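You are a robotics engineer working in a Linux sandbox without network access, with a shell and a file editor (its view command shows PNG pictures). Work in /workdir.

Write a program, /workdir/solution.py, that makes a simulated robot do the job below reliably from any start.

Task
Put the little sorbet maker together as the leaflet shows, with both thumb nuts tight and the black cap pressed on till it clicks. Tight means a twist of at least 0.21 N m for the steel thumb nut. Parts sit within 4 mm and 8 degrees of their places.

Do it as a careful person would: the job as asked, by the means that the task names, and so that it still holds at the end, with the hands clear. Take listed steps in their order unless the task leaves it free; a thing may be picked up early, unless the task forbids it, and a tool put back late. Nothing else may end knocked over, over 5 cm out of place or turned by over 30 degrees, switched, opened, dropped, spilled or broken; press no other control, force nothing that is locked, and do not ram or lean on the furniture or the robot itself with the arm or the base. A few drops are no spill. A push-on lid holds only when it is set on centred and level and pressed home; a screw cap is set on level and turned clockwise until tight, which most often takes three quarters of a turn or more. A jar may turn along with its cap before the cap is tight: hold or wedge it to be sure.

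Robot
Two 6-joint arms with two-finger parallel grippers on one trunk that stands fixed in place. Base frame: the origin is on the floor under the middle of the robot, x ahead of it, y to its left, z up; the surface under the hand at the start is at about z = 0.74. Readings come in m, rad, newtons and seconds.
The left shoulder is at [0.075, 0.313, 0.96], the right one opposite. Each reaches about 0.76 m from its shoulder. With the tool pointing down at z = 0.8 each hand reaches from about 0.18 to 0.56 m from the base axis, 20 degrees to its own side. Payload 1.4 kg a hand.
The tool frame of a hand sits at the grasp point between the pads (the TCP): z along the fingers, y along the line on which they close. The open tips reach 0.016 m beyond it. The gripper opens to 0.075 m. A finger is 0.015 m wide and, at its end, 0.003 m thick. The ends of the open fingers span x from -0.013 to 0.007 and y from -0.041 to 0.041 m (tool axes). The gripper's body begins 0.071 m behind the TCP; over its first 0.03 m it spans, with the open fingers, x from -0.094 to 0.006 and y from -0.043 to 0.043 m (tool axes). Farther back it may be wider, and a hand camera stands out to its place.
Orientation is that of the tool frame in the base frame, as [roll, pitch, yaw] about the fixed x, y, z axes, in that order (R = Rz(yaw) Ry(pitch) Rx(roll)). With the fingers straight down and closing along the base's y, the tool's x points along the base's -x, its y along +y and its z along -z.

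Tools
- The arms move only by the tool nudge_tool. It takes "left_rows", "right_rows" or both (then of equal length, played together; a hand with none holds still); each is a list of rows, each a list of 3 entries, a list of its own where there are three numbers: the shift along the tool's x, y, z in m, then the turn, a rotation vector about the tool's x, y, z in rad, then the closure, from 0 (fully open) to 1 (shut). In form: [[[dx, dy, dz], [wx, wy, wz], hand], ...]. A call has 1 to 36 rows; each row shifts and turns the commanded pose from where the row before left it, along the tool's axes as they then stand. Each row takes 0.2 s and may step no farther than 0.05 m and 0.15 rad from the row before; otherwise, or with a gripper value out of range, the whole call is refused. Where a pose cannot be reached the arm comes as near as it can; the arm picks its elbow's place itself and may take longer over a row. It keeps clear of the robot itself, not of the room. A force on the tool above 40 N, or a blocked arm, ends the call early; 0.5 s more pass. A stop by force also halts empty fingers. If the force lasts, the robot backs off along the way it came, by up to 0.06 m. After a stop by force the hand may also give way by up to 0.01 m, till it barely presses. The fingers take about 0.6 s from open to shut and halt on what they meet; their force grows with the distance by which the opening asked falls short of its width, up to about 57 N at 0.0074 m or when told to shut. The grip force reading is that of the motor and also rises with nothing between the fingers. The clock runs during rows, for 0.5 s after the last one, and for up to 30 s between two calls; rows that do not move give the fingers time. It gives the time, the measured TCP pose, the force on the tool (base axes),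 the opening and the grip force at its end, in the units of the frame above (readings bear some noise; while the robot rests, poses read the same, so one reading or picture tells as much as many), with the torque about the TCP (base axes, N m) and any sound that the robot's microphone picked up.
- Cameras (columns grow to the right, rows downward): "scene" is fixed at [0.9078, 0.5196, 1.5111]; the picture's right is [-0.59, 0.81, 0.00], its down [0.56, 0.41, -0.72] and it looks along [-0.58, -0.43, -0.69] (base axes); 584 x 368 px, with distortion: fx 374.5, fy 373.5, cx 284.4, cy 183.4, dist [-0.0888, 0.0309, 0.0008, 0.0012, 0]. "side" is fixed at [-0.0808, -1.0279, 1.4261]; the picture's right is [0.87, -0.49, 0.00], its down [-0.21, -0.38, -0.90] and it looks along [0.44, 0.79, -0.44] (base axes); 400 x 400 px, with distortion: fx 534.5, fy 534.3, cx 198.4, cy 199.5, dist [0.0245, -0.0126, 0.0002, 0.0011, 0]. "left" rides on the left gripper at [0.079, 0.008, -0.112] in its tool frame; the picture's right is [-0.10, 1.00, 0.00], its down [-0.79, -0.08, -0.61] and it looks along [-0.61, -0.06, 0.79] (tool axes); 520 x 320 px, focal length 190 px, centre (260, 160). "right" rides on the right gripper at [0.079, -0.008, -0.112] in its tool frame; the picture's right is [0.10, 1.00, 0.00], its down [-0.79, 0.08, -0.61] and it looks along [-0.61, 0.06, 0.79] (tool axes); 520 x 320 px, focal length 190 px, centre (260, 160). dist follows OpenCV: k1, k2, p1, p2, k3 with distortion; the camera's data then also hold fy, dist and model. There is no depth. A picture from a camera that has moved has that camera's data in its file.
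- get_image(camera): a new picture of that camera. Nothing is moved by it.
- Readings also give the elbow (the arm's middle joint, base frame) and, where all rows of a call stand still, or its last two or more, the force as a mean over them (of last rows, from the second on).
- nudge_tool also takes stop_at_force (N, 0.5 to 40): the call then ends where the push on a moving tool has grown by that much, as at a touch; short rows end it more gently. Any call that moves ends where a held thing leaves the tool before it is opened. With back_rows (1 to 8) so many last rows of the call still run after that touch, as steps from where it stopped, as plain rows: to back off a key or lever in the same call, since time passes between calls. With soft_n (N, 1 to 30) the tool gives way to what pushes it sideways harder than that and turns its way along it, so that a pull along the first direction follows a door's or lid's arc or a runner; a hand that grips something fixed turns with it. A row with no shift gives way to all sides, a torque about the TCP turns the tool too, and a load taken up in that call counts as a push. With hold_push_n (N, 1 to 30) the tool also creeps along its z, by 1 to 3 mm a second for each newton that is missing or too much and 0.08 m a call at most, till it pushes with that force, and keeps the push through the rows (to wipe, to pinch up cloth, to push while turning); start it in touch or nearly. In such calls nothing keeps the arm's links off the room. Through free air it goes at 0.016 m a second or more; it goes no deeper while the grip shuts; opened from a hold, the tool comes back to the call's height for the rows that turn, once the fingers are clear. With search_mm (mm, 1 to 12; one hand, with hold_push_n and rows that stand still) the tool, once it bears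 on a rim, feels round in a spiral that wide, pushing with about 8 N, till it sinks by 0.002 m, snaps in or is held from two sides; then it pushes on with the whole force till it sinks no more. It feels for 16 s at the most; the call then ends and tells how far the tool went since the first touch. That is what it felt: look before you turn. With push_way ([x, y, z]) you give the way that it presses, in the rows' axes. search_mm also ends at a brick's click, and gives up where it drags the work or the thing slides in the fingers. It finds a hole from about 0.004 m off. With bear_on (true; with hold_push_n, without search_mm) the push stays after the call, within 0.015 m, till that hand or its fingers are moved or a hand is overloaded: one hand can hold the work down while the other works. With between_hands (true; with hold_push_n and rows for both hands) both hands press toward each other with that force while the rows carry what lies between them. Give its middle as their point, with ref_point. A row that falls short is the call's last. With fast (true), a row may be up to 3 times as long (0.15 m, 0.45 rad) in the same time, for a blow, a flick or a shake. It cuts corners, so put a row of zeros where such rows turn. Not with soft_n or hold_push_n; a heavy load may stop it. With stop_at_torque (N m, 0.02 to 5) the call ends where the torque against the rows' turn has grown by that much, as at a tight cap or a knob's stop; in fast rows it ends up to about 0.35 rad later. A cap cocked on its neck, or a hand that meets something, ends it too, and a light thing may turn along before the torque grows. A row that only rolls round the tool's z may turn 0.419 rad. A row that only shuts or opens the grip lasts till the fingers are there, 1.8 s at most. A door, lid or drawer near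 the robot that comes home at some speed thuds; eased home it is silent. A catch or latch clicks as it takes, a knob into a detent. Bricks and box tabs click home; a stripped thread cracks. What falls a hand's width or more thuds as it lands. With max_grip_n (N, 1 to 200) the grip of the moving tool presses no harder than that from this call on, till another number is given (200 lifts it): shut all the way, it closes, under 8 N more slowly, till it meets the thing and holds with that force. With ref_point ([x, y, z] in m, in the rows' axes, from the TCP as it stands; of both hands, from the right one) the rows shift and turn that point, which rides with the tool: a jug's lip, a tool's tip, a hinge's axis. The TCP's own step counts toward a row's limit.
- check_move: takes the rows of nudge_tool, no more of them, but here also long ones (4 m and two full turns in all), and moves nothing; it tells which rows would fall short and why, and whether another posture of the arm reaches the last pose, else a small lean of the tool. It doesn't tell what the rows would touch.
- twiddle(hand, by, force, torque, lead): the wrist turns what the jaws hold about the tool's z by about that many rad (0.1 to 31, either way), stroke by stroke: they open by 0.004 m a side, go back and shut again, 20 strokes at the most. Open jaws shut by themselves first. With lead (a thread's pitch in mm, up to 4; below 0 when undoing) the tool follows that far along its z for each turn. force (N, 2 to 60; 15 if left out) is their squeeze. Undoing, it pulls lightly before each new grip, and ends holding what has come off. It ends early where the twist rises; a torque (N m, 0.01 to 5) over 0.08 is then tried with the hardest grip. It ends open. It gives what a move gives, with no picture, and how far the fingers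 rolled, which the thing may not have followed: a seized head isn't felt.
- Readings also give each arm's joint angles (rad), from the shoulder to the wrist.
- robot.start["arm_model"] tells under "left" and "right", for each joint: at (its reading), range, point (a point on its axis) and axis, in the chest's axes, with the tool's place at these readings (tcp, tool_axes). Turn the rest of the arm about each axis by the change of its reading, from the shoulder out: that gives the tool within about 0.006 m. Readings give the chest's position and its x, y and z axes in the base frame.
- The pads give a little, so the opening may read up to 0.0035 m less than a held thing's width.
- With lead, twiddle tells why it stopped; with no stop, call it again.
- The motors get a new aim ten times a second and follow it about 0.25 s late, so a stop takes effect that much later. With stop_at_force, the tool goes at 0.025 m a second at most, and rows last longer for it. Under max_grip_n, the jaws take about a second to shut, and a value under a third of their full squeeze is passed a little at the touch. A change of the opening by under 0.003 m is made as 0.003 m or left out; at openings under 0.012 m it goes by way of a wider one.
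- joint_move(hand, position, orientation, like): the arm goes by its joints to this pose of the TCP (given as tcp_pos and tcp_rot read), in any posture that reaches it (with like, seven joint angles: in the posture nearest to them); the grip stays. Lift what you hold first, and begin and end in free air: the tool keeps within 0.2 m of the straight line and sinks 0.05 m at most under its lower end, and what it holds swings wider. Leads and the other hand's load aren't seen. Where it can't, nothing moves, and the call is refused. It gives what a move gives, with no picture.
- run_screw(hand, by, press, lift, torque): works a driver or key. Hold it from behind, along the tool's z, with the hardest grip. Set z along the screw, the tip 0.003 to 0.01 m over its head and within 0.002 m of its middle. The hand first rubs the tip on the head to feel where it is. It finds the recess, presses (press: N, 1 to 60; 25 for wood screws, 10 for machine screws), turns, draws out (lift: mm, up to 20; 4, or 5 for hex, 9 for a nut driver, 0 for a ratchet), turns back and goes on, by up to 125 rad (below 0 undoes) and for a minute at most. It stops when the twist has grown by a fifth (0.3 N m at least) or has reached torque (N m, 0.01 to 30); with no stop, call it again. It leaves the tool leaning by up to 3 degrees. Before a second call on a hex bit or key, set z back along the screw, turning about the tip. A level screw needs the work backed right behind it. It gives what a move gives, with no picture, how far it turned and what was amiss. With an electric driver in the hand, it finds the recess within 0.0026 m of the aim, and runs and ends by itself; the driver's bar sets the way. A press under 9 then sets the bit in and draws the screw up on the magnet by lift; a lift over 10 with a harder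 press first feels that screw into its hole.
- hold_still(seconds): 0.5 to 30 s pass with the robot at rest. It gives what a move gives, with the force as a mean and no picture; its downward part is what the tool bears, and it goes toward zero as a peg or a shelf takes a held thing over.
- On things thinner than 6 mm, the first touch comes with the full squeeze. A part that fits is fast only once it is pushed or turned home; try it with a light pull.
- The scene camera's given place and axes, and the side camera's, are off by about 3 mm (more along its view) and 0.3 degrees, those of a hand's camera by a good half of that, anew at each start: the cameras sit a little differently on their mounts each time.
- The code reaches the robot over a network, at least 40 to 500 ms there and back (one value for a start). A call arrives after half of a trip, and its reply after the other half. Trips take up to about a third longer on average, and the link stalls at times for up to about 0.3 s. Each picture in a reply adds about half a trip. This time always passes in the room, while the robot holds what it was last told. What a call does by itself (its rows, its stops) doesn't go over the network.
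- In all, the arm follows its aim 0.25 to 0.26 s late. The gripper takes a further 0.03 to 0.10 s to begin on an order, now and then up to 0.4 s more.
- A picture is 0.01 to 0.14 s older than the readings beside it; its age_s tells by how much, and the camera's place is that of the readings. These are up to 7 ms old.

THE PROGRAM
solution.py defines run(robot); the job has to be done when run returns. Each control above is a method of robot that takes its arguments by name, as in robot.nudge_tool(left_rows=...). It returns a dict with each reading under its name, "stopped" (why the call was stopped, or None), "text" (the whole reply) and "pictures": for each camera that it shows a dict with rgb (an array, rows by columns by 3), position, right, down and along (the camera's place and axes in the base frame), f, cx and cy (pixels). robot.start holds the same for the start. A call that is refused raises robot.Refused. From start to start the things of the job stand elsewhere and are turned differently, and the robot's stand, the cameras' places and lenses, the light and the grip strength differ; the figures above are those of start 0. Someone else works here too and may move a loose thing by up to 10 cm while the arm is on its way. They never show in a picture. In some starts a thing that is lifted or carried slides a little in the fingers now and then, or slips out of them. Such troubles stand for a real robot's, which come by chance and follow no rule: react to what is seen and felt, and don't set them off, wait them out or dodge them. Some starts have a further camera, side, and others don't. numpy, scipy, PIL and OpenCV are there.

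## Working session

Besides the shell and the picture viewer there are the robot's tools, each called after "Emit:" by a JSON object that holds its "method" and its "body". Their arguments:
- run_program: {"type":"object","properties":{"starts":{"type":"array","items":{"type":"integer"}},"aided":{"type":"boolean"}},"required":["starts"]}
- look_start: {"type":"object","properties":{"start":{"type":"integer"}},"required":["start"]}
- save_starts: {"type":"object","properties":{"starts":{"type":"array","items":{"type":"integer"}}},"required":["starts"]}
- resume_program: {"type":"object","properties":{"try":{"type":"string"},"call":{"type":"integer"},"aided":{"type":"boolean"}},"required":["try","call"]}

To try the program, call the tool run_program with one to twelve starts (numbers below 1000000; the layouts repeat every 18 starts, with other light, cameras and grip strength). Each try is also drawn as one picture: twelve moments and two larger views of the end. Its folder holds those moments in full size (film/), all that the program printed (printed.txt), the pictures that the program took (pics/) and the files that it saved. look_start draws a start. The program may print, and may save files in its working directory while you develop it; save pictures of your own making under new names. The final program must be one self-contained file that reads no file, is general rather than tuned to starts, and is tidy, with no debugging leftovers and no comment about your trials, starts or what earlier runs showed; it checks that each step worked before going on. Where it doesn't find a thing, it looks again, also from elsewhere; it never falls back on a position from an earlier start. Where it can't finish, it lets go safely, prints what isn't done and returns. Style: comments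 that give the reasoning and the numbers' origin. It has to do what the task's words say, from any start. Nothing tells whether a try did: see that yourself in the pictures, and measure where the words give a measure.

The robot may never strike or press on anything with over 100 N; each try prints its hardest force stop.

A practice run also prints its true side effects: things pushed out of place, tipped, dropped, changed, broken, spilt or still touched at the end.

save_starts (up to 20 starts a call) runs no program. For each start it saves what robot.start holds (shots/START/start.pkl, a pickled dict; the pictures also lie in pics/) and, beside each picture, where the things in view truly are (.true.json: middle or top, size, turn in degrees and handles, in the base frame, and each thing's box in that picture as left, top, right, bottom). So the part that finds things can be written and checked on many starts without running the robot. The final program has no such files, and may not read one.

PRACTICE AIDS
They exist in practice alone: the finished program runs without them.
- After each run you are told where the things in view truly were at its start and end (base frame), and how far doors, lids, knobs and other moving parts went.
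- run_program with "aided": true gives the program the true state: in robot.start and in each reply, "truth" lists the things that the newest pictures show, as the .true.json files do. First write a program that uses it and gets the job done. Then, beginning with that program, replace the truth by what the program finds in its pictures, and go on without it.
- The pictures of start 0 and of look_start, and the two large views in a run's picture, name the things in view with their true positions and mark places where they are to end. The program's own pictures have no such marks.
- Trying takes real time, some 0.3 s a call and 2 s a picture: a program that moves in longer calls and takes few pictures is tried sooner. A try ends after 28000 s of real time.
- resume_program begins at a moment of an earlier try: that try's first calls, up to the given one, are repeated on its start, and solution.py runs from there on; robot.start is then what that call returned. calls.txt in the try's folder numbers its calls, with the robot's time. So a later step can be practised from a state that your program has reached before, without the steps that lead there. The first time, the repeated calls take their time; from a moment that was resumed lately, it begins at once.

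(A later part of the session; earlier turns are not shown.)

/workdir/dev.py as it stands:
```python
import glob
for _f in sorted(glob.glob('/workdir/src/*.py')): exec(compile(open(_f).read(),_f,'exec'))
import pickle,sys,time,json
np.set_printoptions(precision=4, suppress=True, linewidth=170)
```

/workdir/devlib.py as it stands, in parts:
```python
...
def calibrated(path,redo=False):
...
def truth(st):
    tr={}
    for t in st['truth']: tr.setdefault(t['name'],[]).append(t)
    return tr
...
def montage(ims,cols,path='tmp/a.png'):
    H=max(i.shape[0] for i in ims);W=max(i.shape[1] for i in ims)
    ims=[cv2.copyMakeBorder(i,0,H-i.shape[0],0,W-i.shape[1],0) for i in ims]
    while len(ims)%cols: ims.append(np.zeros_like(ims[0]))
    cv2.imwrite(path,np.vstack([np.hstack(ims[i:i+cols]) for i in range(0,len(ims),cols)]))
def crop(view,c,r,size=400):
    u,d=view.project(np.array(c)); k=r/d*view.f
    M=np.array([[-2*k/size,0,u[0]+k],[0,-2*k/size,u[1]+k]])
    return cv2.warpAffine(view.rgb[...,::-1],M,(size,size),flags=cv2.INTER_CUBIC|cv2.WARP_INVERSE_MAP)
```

```bash
cd /workdir; cat src/d_view.py src/e_shape.py src/g_fit.py
```

```text
# ----------------------------------------------------------------------------
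# Pictures of the hand cameras, and the calibration of the arms from them.
# ----------------------------------------------------------------------------
def gripper_corners(opening):
    """Corners of the two fingers and of the gripper's body (tool frame)."""
    finger = np.array([[0.001, 0, 0.017], [-0.004, 0, 0.017], [-0.001, 0.002, 0.017], [0.008, 0, -0.001],
                       [-0.014, 0, 0], [0.007, 0.016, -0.026], [0.007, 0.033, -0.069], [0.007, 0, -0.069],
                       [-0.06, 0, -0.069], [-0.06, 0.033, -0.069]]) + [0, opening / 2, 0]
    body = np.array(list(itertools.product([-0.094, 0.007], [-0.045, 0.045], [-0.069, -0.105])))
    return [finger, finger * [1, -1, 1], body]


class View:
    """A picture of a hand's camera, with the state of the arm when it was taken."""

    def __init__(self, arm, picture):
        self.arm, self.rgb, self.f = arm, picture["rgb"], picture["f"]
        # Array indices count from the middle of the first pixel.
        self.centre = np.array([picture["cx"], picture["cy"]]) - 0.5
        self.q = inverse(arm.side, camera_pose(picture) @ inv(camera_mount(arm.side)))
        self.play, self.load, self.opening = arm.play.copy(), arm.load, arm.opening
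        self.place()
        self.blockers = []
        self.clear = cv2.erode(self.free_mask(4), np.ones((5, 5)), borderValue=0) / np.float32(255)
        # Lightness and colour; the colour counts extra, as green on grey differs in little else.
        smooth = cv2.GaussianBlur(self.rgb.astype(np.float32), (0, 0), 0.6)
        self.colour = cv2.cvtColor(smooth, cv2.COLOR_RGB2YCrCb) * np.float32([1, 1.5, 1.5])
        self.faint = 5.0        # step in colour per pixel at which an edge counts half

    def place(self, rest=np.zeros(6)):
        """Set the camera's pose from the calibration and a small rest beyond it."""
        self.frames = self.arm.true_frames(self.q, self.play, self.load)
        self.camera = moved(self.frames[6] @ self.arm.mount(), rest)
        self.tool = self.camera @ inv(self.arm.mount())

    def by_errors(self):
        """Derivative of the camera's pose by the arm's calibration unknowns."""
        position, R = self.camera[:3, 3], self.tool[:3, :3]
        joints = jacobian(self.frames, position)
        foot = np.eye(6)
        foot[:3, 3:] = np.cross(np.eye(3), position - SHOULDER[self.arm.side]).T
        return np.hstack([joints, joints * gravity_torque(self.frames, self.load), joints * (self.q - Q_MIDDLE),
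                          foot, np.kron(np.eye(2), R)])

    def project(self, points):
        """Pixels and depths of points in the base frame."""
        c = (points - self.camera[:3, 3]) @ self.camera[:3, :3]
        return c[..., :2] / np.maximum(c[..., 2:], 1e-3) * self.f + self.centre, c[..., 2]

    def rays(self, pixels):
        c = np.concatenate([(pixels - self.centre) / self.f, np.ones(pixels.shape[:-1] + (1,))], -1)
        return unit(c @ self.camera[:3, :3].T)

    def by_point(self, points):
        """Derivative of the pixels by the points: shape (n, 2, 3)."""
        R = self.camera[:3, :3]
        c = (points - self.camera[:3, 3]) @ R
        z = np.maximum(c[:, 2], 1e-3)[:, None, None]
        return self.f / z * (R.T[None, :2] - c[:, :2, None] / z * R[:, 2])

    def free_mask(self, margin):
        """Nonzero where the hand's own gripper does not cover the picture."""
        mask = np.full(self.rgb.shape[:2], 255, np.uint8)
        for corners in gripper_corners(self.opening):
            pixels = self.project(apply(self.tool, corners))[0]
            cv2.fillConvexPoly(mask, cv2.convexHull(np.round(pixels).astype(np.int32)), 0)
        mask[280:, 150:370] = 0     # the wrist behind the body
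        return cv2.erode(mask, cv2.getStructuringElement(cv2.MORPH_ELLIPSE, (2 * margin + 1,) * 2))


def find_features(view):
    sift = cv2.SIFT_create(1500, contrastThreshold=0.02, enable_precise_upscale=True)
    keys, codes = sift.detectAndCompute(cv2.cvtColor(view.rgb, cv2.COLOR_RGB2GRAY), view.free_mask(9))
    return np.array([key.pt for key in keys]), np.sqrt(codes / codes.sum(1, keepdims=True))


def match_features(a, b, features_a, features_b, gate):
    """Index pairs of like features whose rays pass each other within gate (rad)."""
    (pixels_a, codes_a), (pixels_b, codes_b) = features_a, features_b
    rays_a, rays_b = a.rays(pixels_a), b.rays(pixels_b)
    base = unit(b.camera[:3, 3] - a.camera[:3, 3])
    possible = ((np.abs(unit(np.cross(base, rays_a)) @ rays_b.T) < gate) & (rays_a @ rays_b.T > 0.5)
                & ((rays_a @ base)[:, None] - rays_b @ base > -gate))
    cost = np.where(possible, 2 - 2 * codes_a @ codes_b.T, 4)
    best, second = np.partition(cost, 1, axis=1)[:, :2].T
    partner = cost.argmin(1)
    i = np.flatnonzero((best < 0.64 * second) & (best < 0.22) & (cost.argmin(0)[partner] == np.arange(len(cost))))
    j = partner[i]
    if gate > 0.05:
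        # While the poses are still degrees off, the pairs must agree among themselves.
        if len(i) < 15:
            return i[:0], j[:0]
        _, agree = cv2.findEssentialMat((pixels_a[i] - a.centre) / a.f, (pixels_b[j] - b.centre) / b.f, np.eye(3),
                                        cv2.USAC_ACCURATE, 0.999, 0.8 / a.f)
        keep = agree[:, 0] > 0 if agree is not None and agree.sum() >= 12 else np.zeros(len(i), bool)
        i, j = i[keep], j[keep]
    return i, j


def feature_tracks(views, features, gate):
    """Features that show the same point: view index, point index and pixel of each."""
    starts = np.cumsum([0] + [len(pixels) for pixels, _ in features])
    links = [np.zeros((0, 2), int)]
    for m, n in itertools.combinations(range(len(views)), 2):
        if views[m].camera[:3, 2] @ views[n].camera[:3, 2] > 0.4:
            i, j = match_features(views[m], views[n], features[m], features[n], gate)
            links.append(np.c_[i + starts[m], j + starts[n]])
    links = np.vstack(links)
    graph = sparse.coo_matrix((np.ones(len(links)), links.T), shape=(starts[-1],) * 2)
    count, point = connected_components(graph, directed=False)
    view = np.repeat(np.arange(len(views)), np.diff(starts))
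    size = np.bincount(point)
    distinct = np.bincount(np.unique(point * len(views) + view) // len(views), minlength=count)
    keep = (size[point] >= 2) & (distinct[point] == size[point])
    return view[keep], np.unique(point[keep], return_inverse=True)[1], np.vstack([f[0] for f in features])[keep]


def feature_equations(views, tracks, scale):
    """Normal equations for the cameras' poses, the points triangulated and taken out."""
    view, point, pixels = tracks
    count = point.max() + 1
    origin = np.array([v.camera[:3, 3] for v in views])[view]

    def per_point(values):
        total = np.zeros((count,) + values.shape[1:])
        np.add.at(total, point, values)
        return total

    rays, miss, by_point = np.zeros((len(view), 3)), np.zeros((len(view), 2)), np.zeros((len(view), 2, 3))
    for k, v in enumerate(views):
        rays[view == k] = v.rays(pixels[view == k])
    across = np.eye(3) - rays[:, :, None] * rays[:, None]
    points = np.linalg.solve(per_point(across) + 1e-7 * np.eye(3), per_point(across @ origin[..., None]))[..., 0]
    depth = np.zeros(len(view))
    for repeat in range(3):
        for k, v in enumerate(views):
            own = view == k
            seen, depth[own] = v.project(points[point[own]])
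            miss[own], by_point[own] = seen - pixels[own], v.by_point(points[point[own]])
        in_front = per_point(1.0 * ((depth < 0.08) | (depth > 20)))[point] == 0
        weight = in_front / (1 + (miss ** 2).sum(1) / scale ** 2) ** 2 / 0.3 ** 2
        weighted = np.swapaxes(by_point, 1, 2) * weight[:, None, None]
        spread = np.linalg.inv(per_point(weighted @ by_point) + 0.01 * np.eye(3))
        step = -(spread @ per_point(weighted @ miss[..., None]))[..., 0]
        if repeat < 2:
            points += step
    miss += (by_point @ step[point][..., None])[..., 0]
    by_camera = np.concatenate([-by_point, np.cross(by_point, (points[point] - origin)[:, None])], 2)
    weighted = np.swapaxes(by_camera, 1, 2) * weight[:, None, None]
    coupling = np.zeros((len(views), 6, count, 3))
    coupling[view, :, point, :] = weighted @ by_point
    coupling = coupling.reshape(-1, count, 3)
    H = -np.einsum("apj,pjk->apk", coupling, spread).reshape(len(coupling), -1) @ coupling.reshape(len(coupling), -1).T
    g = np.zeros(6 * len(views))
    for k in range(len(views)):
        own, block = view == k, slice(6 * k, 6 * k + 6)
        H[block, block] += (weighted[own] @ by_camera[own]).sum(0)
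        g[block] = (weighted[own] @ miss[own][..., None]).sum(0)[:, 0]
    return H, g, in_front & (norm(miss) < 0.7)


# What the calibration leaves unexplained in a single picture's pose (m, rad).
VIEW_SPREAD = np.array([0.4 * MM] * 3 + [0.0008] * 3)


def calibrate(arms, views, features):
    """Fit both arms' error models to the features that the pictures share.

    Returns the number of features in each picture that agree with the result.
    """
    size = len(ERROR_MEAN)
    mean = np.r_[np.tile(ERROR_MEAN, len(arms)), np.zeros(6 * len(views))]
    stiffness = np.r_[np.tile(ERROR_SPREAD, len(arms)), np.tile(VIEW_SPREAD, len(views))] ** -2
    x = np.r_[np.concatenate([arm.errors for arm in arms]), np.zeros(6 * len(views))]
    # The first matches allow for the 6 degrees by which the readings may be off.
    for gate, scales in ((0.14, (8, 6, 4, 3, 2, 1.5, 1, 1)), (0.008, (1, 0.8, 0.8, 0.8))):
        tracks = feature_tracks(views, features, gate)
        if len(tracks[0]) < 50:
            return np.zeros(len(views), int)
        for scale in scales:
            H, g, good = feature_equations(views, tracks, scale)
            A = np.hstack([np.zeros((6 * len(views), size * len(arms))), np.eye(6 * len(views))])
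            for k, view in enumerate(views):
                first = size * arms.index(view.arm)
                A[6 * k:6 * k + 6, first:first + size] = view.by_errors()
            x = x - np.linalg.solve(A.T @ H @ A + np.diag(stiffness), A.T @ g + stiffness * (x - mean))
            for k, arm in enumerate(arms):
                arm.errors = x[size * k:size * k + size]
            for view, rest in zip(views, x[size * len(arms):].reshape(-1, 6)):
                view.rest = rest
                view.place(rest)
    return np.bincount(tracks[0][good], minlength=len(views))


# ----------------------------------------------------------------------------
# Shapes: the edges that a picture should show of a thing, and what it hides.
# ----------------------------------------------------------------------------
class Shape:
    """A thing made of turned and prismatic pieces; sizes are given in mm."""

    def __init__(self, name, spacing=1.5):
        self.name, self.spacing = name, spacing * MM
        self.points, self.tangents = np.zeros((0, 3)), np.zeros((0, 3))
        self.walls, self.discs, self.blocks = [], [], []

    def add(self, points, tangents):
        self.points = np.vstack([self.points, points])
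        self.tangents = np.vstack([self.tangents, np.broadcast_to(tangents, points.shape)])
        return self

    def shares(self, length):
        n = max(2, round(length / self.spacing))
        return (np.arange(n) + 0.5) / n

    def edge(self, a, b):
        a, b = np.array(a) * MM, np.array(b) * MM
        return self.add(a + np.outer(self.shares(norm(b - a)), b - a), unit(b - a))

    def outline(self, corners, z):
        for a, b in zip(corners, np.roll(corners, -1, 0)):
            self.edge([*a, z], [*b, z])
        return self

    def circle(self, radius, z, at=(0, 0)):
        angle = 2 * np.pi * self.shares(2 * np.pi * radius * MM)
        ring = np.c_[np.cos(angle), np.sin(angle), 0 * angle]
        return self.add((radius * ring + [*at, z]) * MM, np.cross(EZ, ring))

    def turned(self, profile, at=(0, 0), smooth=()):
        """A piece turned about z from (radius, z) points; smooth ones show no edge."""
        for i, (radius, z) in enumerate(profile):
            if radius > 0 and i not in smooth:
                self.circle(radius, z, at)
        for (r0, z0), (r1, z1) in itertools.pairwise(np.array(profile) * MM):
            (self.discs if z0 == z1 else self.walls).append((np.array([*at, 0]) * MM, r0, z0, r1, z1))
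        return self

    def prism(self, corners, z0, z1):
        self.outline(corners, z0).outline(corners, z1)
        for corner in corners:
            self.edge([*corner, z0], [*corner, z1])
        return self.block(np.array([[*corner, z] for corner in corners for z in (z0, z1)]) * MM)

    def box(self, x, y, z):
        return self.prism(rectangle(x, y), *z)

    def block(self, corners):
        """A convex piece (m) that hides things but adds no edges."""
        self.blocks.append(np.unique(ConvexHull(corners).equations.round(6), axis=0))
        return self

    def edges_from(self, eye):
        """Sharp edges and the outlines of round walls as seen from eye (own frame)."""
        points, tangents = [self.points], [self.tangents]
        for at, r0, z0, r1, z1 in self.walls:
            x, y, z = eye - at
            share = (r0 + (r1 - r0) * (z - z0) / (z1 - z0)) / np.hypot(x, y)
            if z1 > z0 and abs(share) < 1:
                for angle in np.arctan2(y, x) + np.arccos(share) * np.array([-1, 1]):
                    out = np.array([np.cos(angle), np.sin(angle), 0])
                    a, b = at + r0 * out + z0 * EZ, at + r1 * out + z1 * EZ
                    points.append(a + np.outer(self.shares(norm(b - a)), b - a))
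                    tangents.append(np.broadcast_to(unit(b - a), points[-1].shape))
        return np.vstack(points), np.vstack(tangents)

    def hides(self, eye, points):
        """Which points lie behind this shape as seen from eye (own frame)."""
        ray = points - eye
        end = 1 - 1.2 * MM / norm(ray)      # a point on the surface does not hide itself
        hidden = np.zeros(len(points), bool)
        with np.errstate(divide="ignore", invalid="ignore"):
            for at, r0, z0, r1, z1 in self.walls:
                e, slope = eye - at, (r1 - r0) / (z1 - z0)
                radius = r0 + slope * (e[2] - z0)
                a = ray[:, 0] ** 2 + ray[:, 1] ** 2 - (slope * ray[:, 2]) ** 2
                b = ray[:, :2] @ e[:2] - radius * slope * ray[:, 2]
                root = np.sqrt(b * b - a * (e[:2] @ e[:2] - radius ** 2))
                for t in ((-b - root) / a, (-b + root) / a):
                    z = e[2] + t * ray[:, 2]
                    hidden |= (t > 0) & (t < end) & ((z - z0) * (z - z1) < 0)
            for at, r0, z, r1, _ in self.discs:
                t = (z - eye[2]) / ray[:, 2]
                radius = norm((eye - at + t[:, None] * ray)[:, :2])
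                hidden |= (t > 0) & (t < end) & ((radius - r0) * (radius - r1) < 0)
            for faces in self.blocks:
                speed = ray @ faces[:, :3].T
                t = -(faces[:, :3] @ eye + faces[:, 3] + 0.1 * MM) / speed
                hidden |= np.where(speed < 0, t, 0).max(1) < np.minimum(np.where(speed >= 0, t, 1).min(1), end)
        return hidden


def rectangle(x, y):
    """Corners from two ranges; a single number is a width about zero."""
    (x0, x1), (y0, y1) = ((-v / 2, v / 2) if np.isscalar(v) else v for v in (x, y))
    return np.array([[x0, y0], [x1, y0], [x1, y1], [x0, y1]])


def hexagon(across_flats):
    angle = np.arange(6) * 60 * DEG
    return across_flats / np.sqrt(3) * np.c_[np.cos(angle), np.sin(angle)]


class Body:
    """A shape at a pose, with the spread (m, rad; base axes) that the pose may have."""

    def __init__(self, shape, pose, spread=None):
        self.shape, self.pose, self.spread = shape, pose, spread
        self.score = 0.0

    @property
    def position(self):
        return self.pose[:3, 3]


def visible_edges(view, body, others):
    """Edge points of body in sight: points, pixels, normals in the picture, weights."""
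    eye = view.camera[:3, 3]
    points, tangents = body.shape.edges_from(apply(inv(body.pose), eye))
    points, tangents = apply(body.pose, points), tangents @ body.pose[:3, :3].T
    pixels, depth = view.project(points)
    keep = (depth > 0.02) & (sample(view.clear, pixels) > 0.99)
    for other in [body, *others, *view.blockers]:
        if keep.any():
            back = inv(other.pose)
            keep[keep] = ~other.shape.hides(apply(back, eye), apply(back, points[keep]))
    points, pixels = points[keep], pixels[keep]
    along = (view.by_point(points) @ tangents[keep][..., None])[..., 0]
    # Points that crowd in the picture tell no more than one every 3 pixels would.
    weights = np.minimum(norm(along) * body.shape.spacing / 3, 1)
    return points, pixels, unit(along)[:, ::-1] * [1, -1], weights


def sample(image, pixels):
    """Bilinear look-up; zero outside the picture."""
    flat = pixels.reshape(-1, 2).astype(np.float32)
    grid = np.pad(flat, ((0, -len(flat) % 1024 or 1024), (0, 0))).reshape(-1, 1024, 2)
    values = cv2.remap(image, grid, None, cv2.INTER_LINEAR)
    return values.reshape(-1, *image.shape[2:])[:len(flat)].reshape(pixels.shape[:-1] + image.shape[2:])


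# ----------------------------------------------------------------------------
# Fitting shapes to pictures. Most parts are bright steel that mirrors the room,
# so only edges count, whichever side of them is the lighter.
# ----------------------------------------------------------------------------
def edge_offsets(view, pixels, normals, reach):
    """For each point the likeliest edge across it: its offset (px) and strength (0 to 1)."""
    steps = np.arange(-np.ceil(2.5 * reach + 1.5), np.ceil(2.5 * reach + 1.5) + 0.1, 0.5)
    sideways = np.array([-1.0, 0, 1])[:, None, None, None] * (normals[:, ::-1] * [1, -1])[:, None]
    profile = sample(view.colour, pixels[:, None] + steps[:, None] * normals[:, None] + sideways).mean(0)
    slope, steps = norm(profile[:, 2:] - profile[:, :-2]), steps[2:-2]
    before, middle, after = slope[:, :-2], slope[:, 1:-1], slope[:, 2:]
    strength = middle ** 2 / (middle ** 2 + view.faint ** 2) * ((middle > before) & (middle >= after))
    # A strong edge has a weak halo beside it, which must not be taken for one.
    strength *= np.minimum(1, 2 * middle / (maximum_filter1d(middle, 11, axis=1) + 1e-6)) ** 2
    pick = np.arange(len(pixels)), (strength * np.exp(-0.5 * (steps / reach) ** 2)).argmax(1)
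    fine = 0.25 * (after - before)[pick] / np.maximum((2 * middle - before - after)[pick], 1e-6)
    return steps[pick[1]] + np.clip(fine, -0.25, 0.25), strength[pick]


def fit(views, bodies, others=(), reaches=(3, 2, 1.5, 1, 1, 0.8), loose=()):
    """Move the bodies till their edges lie on those in the pictures.

    The cameras may give a little too, those of the views in loose by more. Each
    body gets a score (the share of its edges that is seen where it should be),
    the number of edge points in sight and the uncertainty of its pose.
    """
    spread = np.concatenate([b.spread for b in bodies] + [VIEW_SPREAD * (4 if v in loose else 1) for v in views])
    stiffness, expected = np.asarray(spread, float) ** -2, [b.pose for b in bodies]
    rests = np.zeros((len(views), 6))
    for reach in reaches:
        H = np.diag(stiffness)
        g = stiffness * np.r_[np.concatenate([difference(b.pose, T) for b, T in zip(bodies, expected)]), rests.ravel()]
        found, total = np.zeros(len(bodies)), np.zeros(len(bodies))
        for (i, body), (k, view) in itertools.product(enumerate(bodies), enumerate(views)):
            points, pixels, normals, weights = visible_edges(view, body, [b for b in (*bodies, *others) if b is not body])
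            if len(points) == 0:
                continue
            offset, strength = edge_offsets(view, pixels, normals, reach)
            found[i] += weights @ (strength * np.exp(-0.5 * (offset / 0.7) ** 2))
            total[i] += weights.sum()
            weights = weights * strength / (1 + (offset / reach) ** 2) ** 2 / (0.5 * reach) ** 2
            by_point = (normals[:, None] @ view.by_point(points))[:, 0]
            J = np.c_[by_point, np.cross(points - body.position, by_point),
                      -by_point, -np.cross(points - view.camera[:3, 3], by_point)]
            index = np.r_[6 * i:6 * i + 6, 6 * (len(bodies) + k):6 * (len(bodies) + k) + 6]
            H[np.ix_(index, index)] += J.T * weights @ J
            g[index] -= J.T @ (weights * offset)
        covariance = np.linalg.inv(H)
        steps = -(covariance @ g).reshape(-1, 6)
        for i, body in enumerate(bodies):
            body.pose = moved(body.pose, steps[i])
            body.score, body.seen = found[i] / (total[i] + 3), total[i]
            body.doubt = np.sqrt(np.diag(covariance)[6 * i:6 * i + 6])
        rests += steps[len(bodies):]
        for view, rest in zip(views, rests):
            view.place(rest)
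    cameras = [view.camera for view in views]
    for view in views:
        view.place()
    return cameras
```

```bash
cd /workdir; cat t2.py; ls runs runs/009_start12 | head -40; python3 -c "
from devlib import *
st,A,V=calibrated('runs/009_start12/log.pkl')
for t in st['truth']: print(t)
print([(i,v.arm.side[0],v.tag) for i,v in enumerate(V)])
"
```

```text
import pickle
def hand_pose(p,az,pitch,roll=0): return shift(np.array(p,float))@spin(2,az)@spin(1,-pitch)@spin(2,roll)@spin(1,np.pi)
def run(robot):
    A={h:Arm(robot,h) for h in('left','right')}; log=[]
    tr={}
    for t in robot.start['truth']: tr.setdefault(t['name'],[]).append(np.array(t['centre']))
    def pic(a,tag,cam=None):
        a=cam or a
        p=robot.get_image(camera=a.side)['pictures'][a.side]
        log.append(dict(h=a.side,tag=tag,pic=p,play=a.play.copy(),opening=a.opening,q={h:A[h].q.copy() for h in A},op={h:A[h].opening for h in A}))
    def go(a,T,zmin):
        q=inverse(a.side,T)
        if joint_room(q)<0.06: return False
        path=a.goal+np.outer(np.linspace(0,1,20),q-a.goal)
        F=forward(a.side,path)
        if F[:,2,3].min()<zmin: return False
        import copy; b=copy.copy(a); rows=b.rows(path[1:])
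        if len(rows)>36 or 'every' not in robot.check_move(**{a.side+'_rows':rows})['text']: return False
        a.glide(q); a.learn(0.3); return True
    park={h:hand_pose([0.26,sg*0.48,1.03],sg*0.5,0.3) for h,sg in(('left',1),('right',-1))}
    for h in A: print(go(A[h],park[h],0.98))
    def orbit(h,tag,c,ztip,azs,pitches,zsafe):
        a=A[h]; az0=np.arctan2(c[1]-SHOULDER[h][1],c[0]-0.06)
        up=hand_pose([c[0]-0.03*np.cos(az0),c[1]-0.03*np.sin(az0),1.04],az0,0.75)
        go(a,up,min(zsafe,a.pose[2,3]-0.01)); n=0
        for pit in pitches:
            for az in azs:
                # target 22 degrees above the optical axis, TCP at height ztip
                T=hand_pose([0,0,0],az0+az,pit); C=T@camera_mount(h); d=C[:3,:3]@unit(np.array([0,-0.4,1]))
                dist=max(0.15,(ztip+C[2,3]-c[2])/-d[2])
                if dist>0.33: continue
                T=shift(c-d*dist-C[:3,3])@T
                if go(a,T,ztip-0.012): pic(a,tag); n+=1
            azs=azs[::-1]
        print(tag,n,go(a,up,ztip-0.012))
    P=tr['little sorbet pail'][0]; L,R='left','right'
    azs=[-1.2,-0.6,0,0.6,1.2]
    orbit(L,'nut',tr['steel thumb nut'][0],0.83,[-0.7,0,0.7],[0,0.45,0.8],1.0)
    orbit(L,'crank',tr['little crank'][0],0.85,azs,[0.1,0.7],1.0)
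    orbit(L,'bridge',tr['iron bridge'][0],0.85,[-0.6,0,0.6],[0.2,0.6],1.0)
    orbit(L,'cap',tr['shaft cap'][0],0.82,[0.0,0.7],[0.0,0.6],1.0)
    orbit(L,'pail',P+[0,0,0.05],0.98,[-0.5,0,0.5],[0.3,0.7],1.0)
    orbit(L,'stud',P+[0,0.098,0.09],0.965,[-0.6,0,0.6],[0.4,0.9],1.0)
    go(A[L],hand_pose([0.36,0.2,1.05],-0.3,0.6),0.98)
    orbit(R,'lid',tr['can lid'][0],0.86,[-0.5,0,0.5],[0.0,0.5],1.0)
    orbit(R,'can',tr['little cream can'][0]+[0,0,0.05],0.97,[-0.3,0.3],[0.3,0.7],1.0)
    orbit(R,'shaft',tr['little dasher'][0]+[0,0,0.08],0.965,[-0.8,0,0.8],[0.4,0.9],1.0)
    orbit(R,'pail',P+[0,0,0.05],0.98,[-0.5,0,0.5],[0.3,0.7],1.0)
    # the hands as seen by each other, at several openings
    print(go(A[L],hand_pose([0.40,0.10,1.04],0,0.7),0.98))
    for az,p in((1.2,[0.38,-0.12,1.1]),(0.8,[0.3,-0.1,1.14]),(1.5,[0.42,-0.1,1.02])):
        if go(A[R],hand_pose(p,az,0.9),0.98): pic(A[R],'hand')
    for c in(0.5,1.0):
        A[L].closure=c; A[L].follow([A[L].goal]*3); pic(A[L],'fingers'); pic(A[R],'hand')
    pickle.dump((robot.start,log),open('log.pkl','wb'))
runs:
002_start0
003_start0
004_start0
005_start0
005_start1
005_start16
005_start9
006_start1
007_start1
007_start2
008_start1
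009_start12
009_start17

runs/009_start12:
cal.pkl
calls.txt
film
film.png
log.pkl
pics
printed.txt
solution.py
{'name': 'little sorbet pail', 'centre': [0.479, 0.015, 0.838], 'size': [0.226, 0.162, 0.197], 'yaw': -10.0, 'tilt': 0, 'foot_top_z': [0.74, 0.937]}
{'name': 'little cream can', 'centre': [0.542, -0.178, 0.807], 'size': [0.084, 0.084, 0.135], 'yaw': -107.0, 'tilt': 0, 'foot_top_z': [0.74, 0.875]}
{'name': 'little dasher', 'centre': [0.538, -0.321, 0.838], 'size': [0.073, 0.073, 0.196], 'yaw': 91.0, 'tilt': 0, 'foot_top_z': [0.74, 0.936]}
{'name': 'can lid', 'centre': [0.405, -0.173, 0.753], 'size': [0.092, 0.092, 0.027], 'yaw': -108.0, 'tilt': 0, 'foot_top_z': [0.74, 0.767]}
{'name': 'iron bridge', 'centre': [0.565, 0.277, 0.766], 'size': [0.224, 0.03, 0.012], 'yaw': -90.0, 'tilt': 0, 'foot_top_z': [0.76, 0.772]}
{'name': 'little crank', 'centre': [0.505, 0.251, 0.781], 'size': [0.089, 0.024, 0.066], 'yaw': -118.0, 'tilt': 0, 'foot_top_z': [0.748, 0.814]}
{'name': 'steel thumb nut', 'centre': [0.5, 0.395, 0.757], 'size': [0.029, 0.025, 0.018], 'yaw': -15.0, 'tilt': 0, 'foot_top_z': [0.748, 0.766]}
{'name': 'steel thumb nut', 'centre': [0.432, 0.241, 0.757], 'size': [0.029, 0.025, 0.018], 'yaw': 55.0, 'tilt': 0, 'foot_top_z': [0.748, 0.766]}
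{'name': 'shaft cap', 'centre': [0.354, 0.288, 0.75], 'size': [0.022, 0.022, 0.02], 'yaw': 70.0, 'tilt': 0, 'foot_top_z': [0.74, 0.76]}
{'name': 'brass column', 'centre': [0.418, 0.495, 0.79], 'size': [0.025, 0.025, 0.084], 'yaw': -90.0, 'tilt': 0, 'foot_top_z': [0.748, 0.832]}
{'name': 'roof knob', 'centre': [0.418, 0.54, 0.763], 'size': [0.029, 0.029, 0.03], 'yaw': -90.0, 'tilt': 0, 'foot_top_z': [0.748, 0.778]}
{'name': 'feeder flower', 'centre': [0.418, 0.58, 0.763], 'size': [0.028, 0.028, 0.027], 'yaw': -90.0, 'tilt': 0, 'foot_top_z': [0.75, 0.777]}
{'name': 'sorbet maker leaflet', 'centre': [0.729, 0.217, 0.873], 'size': [0.42, 0.193, 0.265], 'yaw': -90.0, 'tilt': 0, 'foot_top_z': [0.74, 1.005]}
[(0, 'l', 'nut'), (1, 'l', 'nut'), (2, 'l', 'nut'), (3, 'l', 'nut'), (4, 'l', 'nut'), (5, 'l', 'nut'), (6, 'l', 'nut'), (7, 'l', 'nut'), (8, 'l', 'crank'), (9, 'l', 'crank'), (10, 'l', 'crank'), (11, 'l', 'crank'), (12, 'l', 'crank'), (13, 'l', 'crank'), (14, 'l', 'crank'), (15, 'l', 'crank'), (16, 'l', 'crank'), (17, 'l', 'crank'), (18, 'l', 'bridge'), (19, 'l', 'bridge'), (20, 'l', 'bridge'), (21, 'l', 'bridge'), (22, 'l', 'bridge'), (23, 'l', 'bridge'), (24, 'l', 'cap'), (25, 'l', 'cap'), (26, 'l', 'cap'), (27, 'l', 'cap'), (28, 'l', 'pail'), (29, 'l', 'pail'), (30, 'l', 'pail'), (31, 'l', 'stud'), (32, 'l', 'stud'), (33, 'l', 'stud'), (34, 'l', 'stud'), (35, 'l', 'stud'), (36, 'l', 'stud'), (37, 'r', 'lid'), (38, 'r', 'lid'), (39, 'r', 'lid'), (40, 'r', 'lid'), (41, 'r', 'lid'), (42, 'r', 'lid'), (43, 'r', 'can'), (44, 'r', 'can'), (45, 'r', 'can'), (46, 'r', 'can'), (47, 'r', 'shaft'), (48, 'r', 'shaft'), (49, 'r', 'shaft'), (50, 'r', 'shaft'), (51, 'r', 'shaft'), (52, 'r', 'shaft'), (53, 'r', 'pail'), (54, 'r', 'pail'), (55, 'r', 'pail'), (56, 'r', 'hand'), (57, 'r',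 'hand'), (58, 'r', 'hand'), (59, 'l', 'fingers'), (60, 'r', 'hand'), (61, 'l', 'fingers'), (62, 'r', 'hand')]
```

View /workdir/start0/pics/000_scene.png

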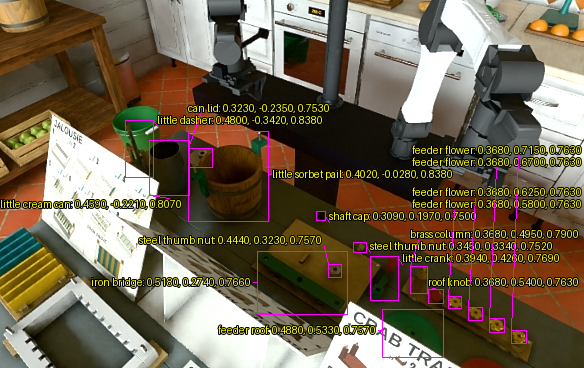

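```bash
cd /workdir; cat > tmp/m1.py <<'E'
import sys; sys.path.insert(0,'/workdir')
from devlib import *
st,A,V=calibrated('runs/009_start12/log.pkl'); tr=truth(st)
ims=[crop(v,tr['steel thumb nut'][0]['centre'],0.024,300) for v in V[0:8]]
ims+=[crop(v,tr['shaft cap'][0]['centre'],0.024,300) for v in V[24:28]]
montage(ims,4)
ims=[crop(v,tr['little crank'][0]['centre'],0.06,330) for v in V[8:18]]
montage(ims,4,'tmp/b.png')
E
python3 tmp/m1.py
```

```text
(no output)
```

View /workdir/tmp/a.png

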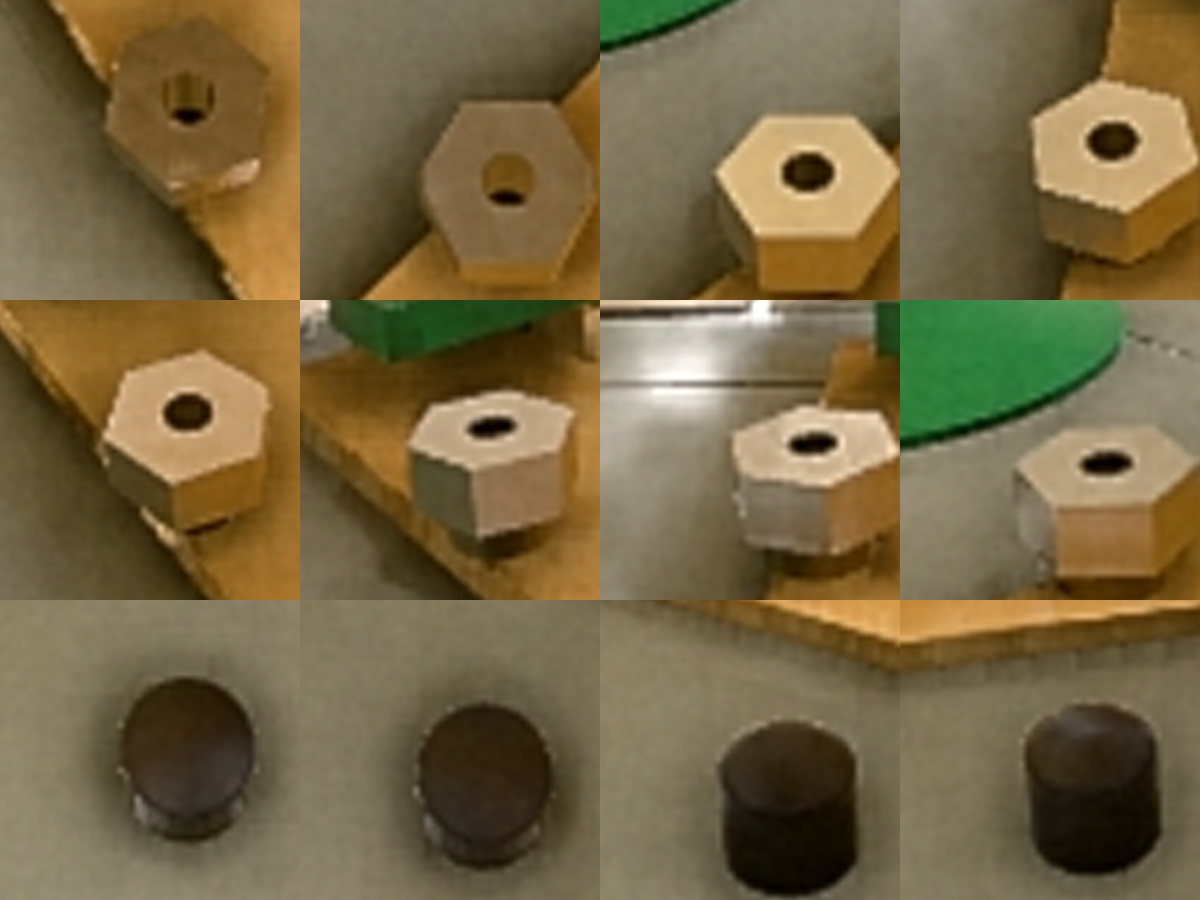

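View /workdir/tmp/b.png

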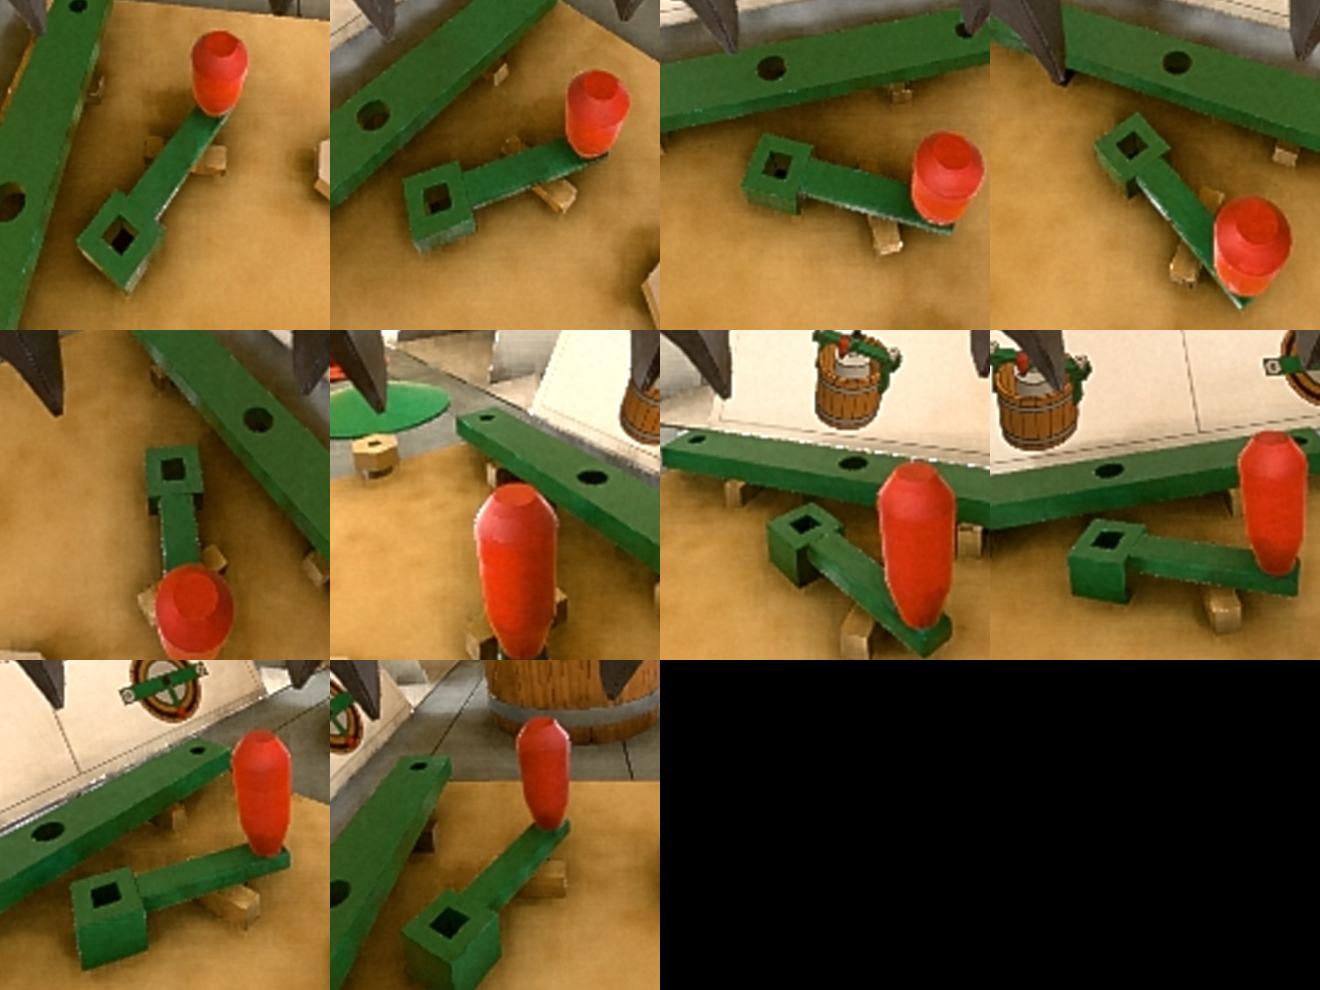

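```bash
cd /workdir; cat > tmp/m1.py <<'E'
import sys; sys.path.insert(0,'/workdir')
from devlib import *
st,A,V=calibrated('runs/009_start12/log.pkl'); tr=truth(st)
P=np.array(tr['little sorbet pail'][0]['centre'])
ims=[crop(V[i],P+[0,-0.006,0.01],0.135,440) for i in (28,29,30,53,54,55)]
montage(ims,3)
ims=[crop(V[i],np.array(tr['can lid'][0]['centre'])+[0,-0.006,0],0.058,330) for i in (37,39,40,42)]
ims+=[crop(V[i],np.array(tr['little cream can'][0]['centre'])+[0,-0.006,0],0.09,330) for i in (43,44,45,46)]
ims+=[crop(V[i],np.array(tr['little dasher'][0]['centre'])+[0,-0.006,0],0.11,330) for i in (43,45,46,52)]
montage(ims,4,'tmp/b.png')
E
python3 tmp/m1.py
```

```text
(no output)
```

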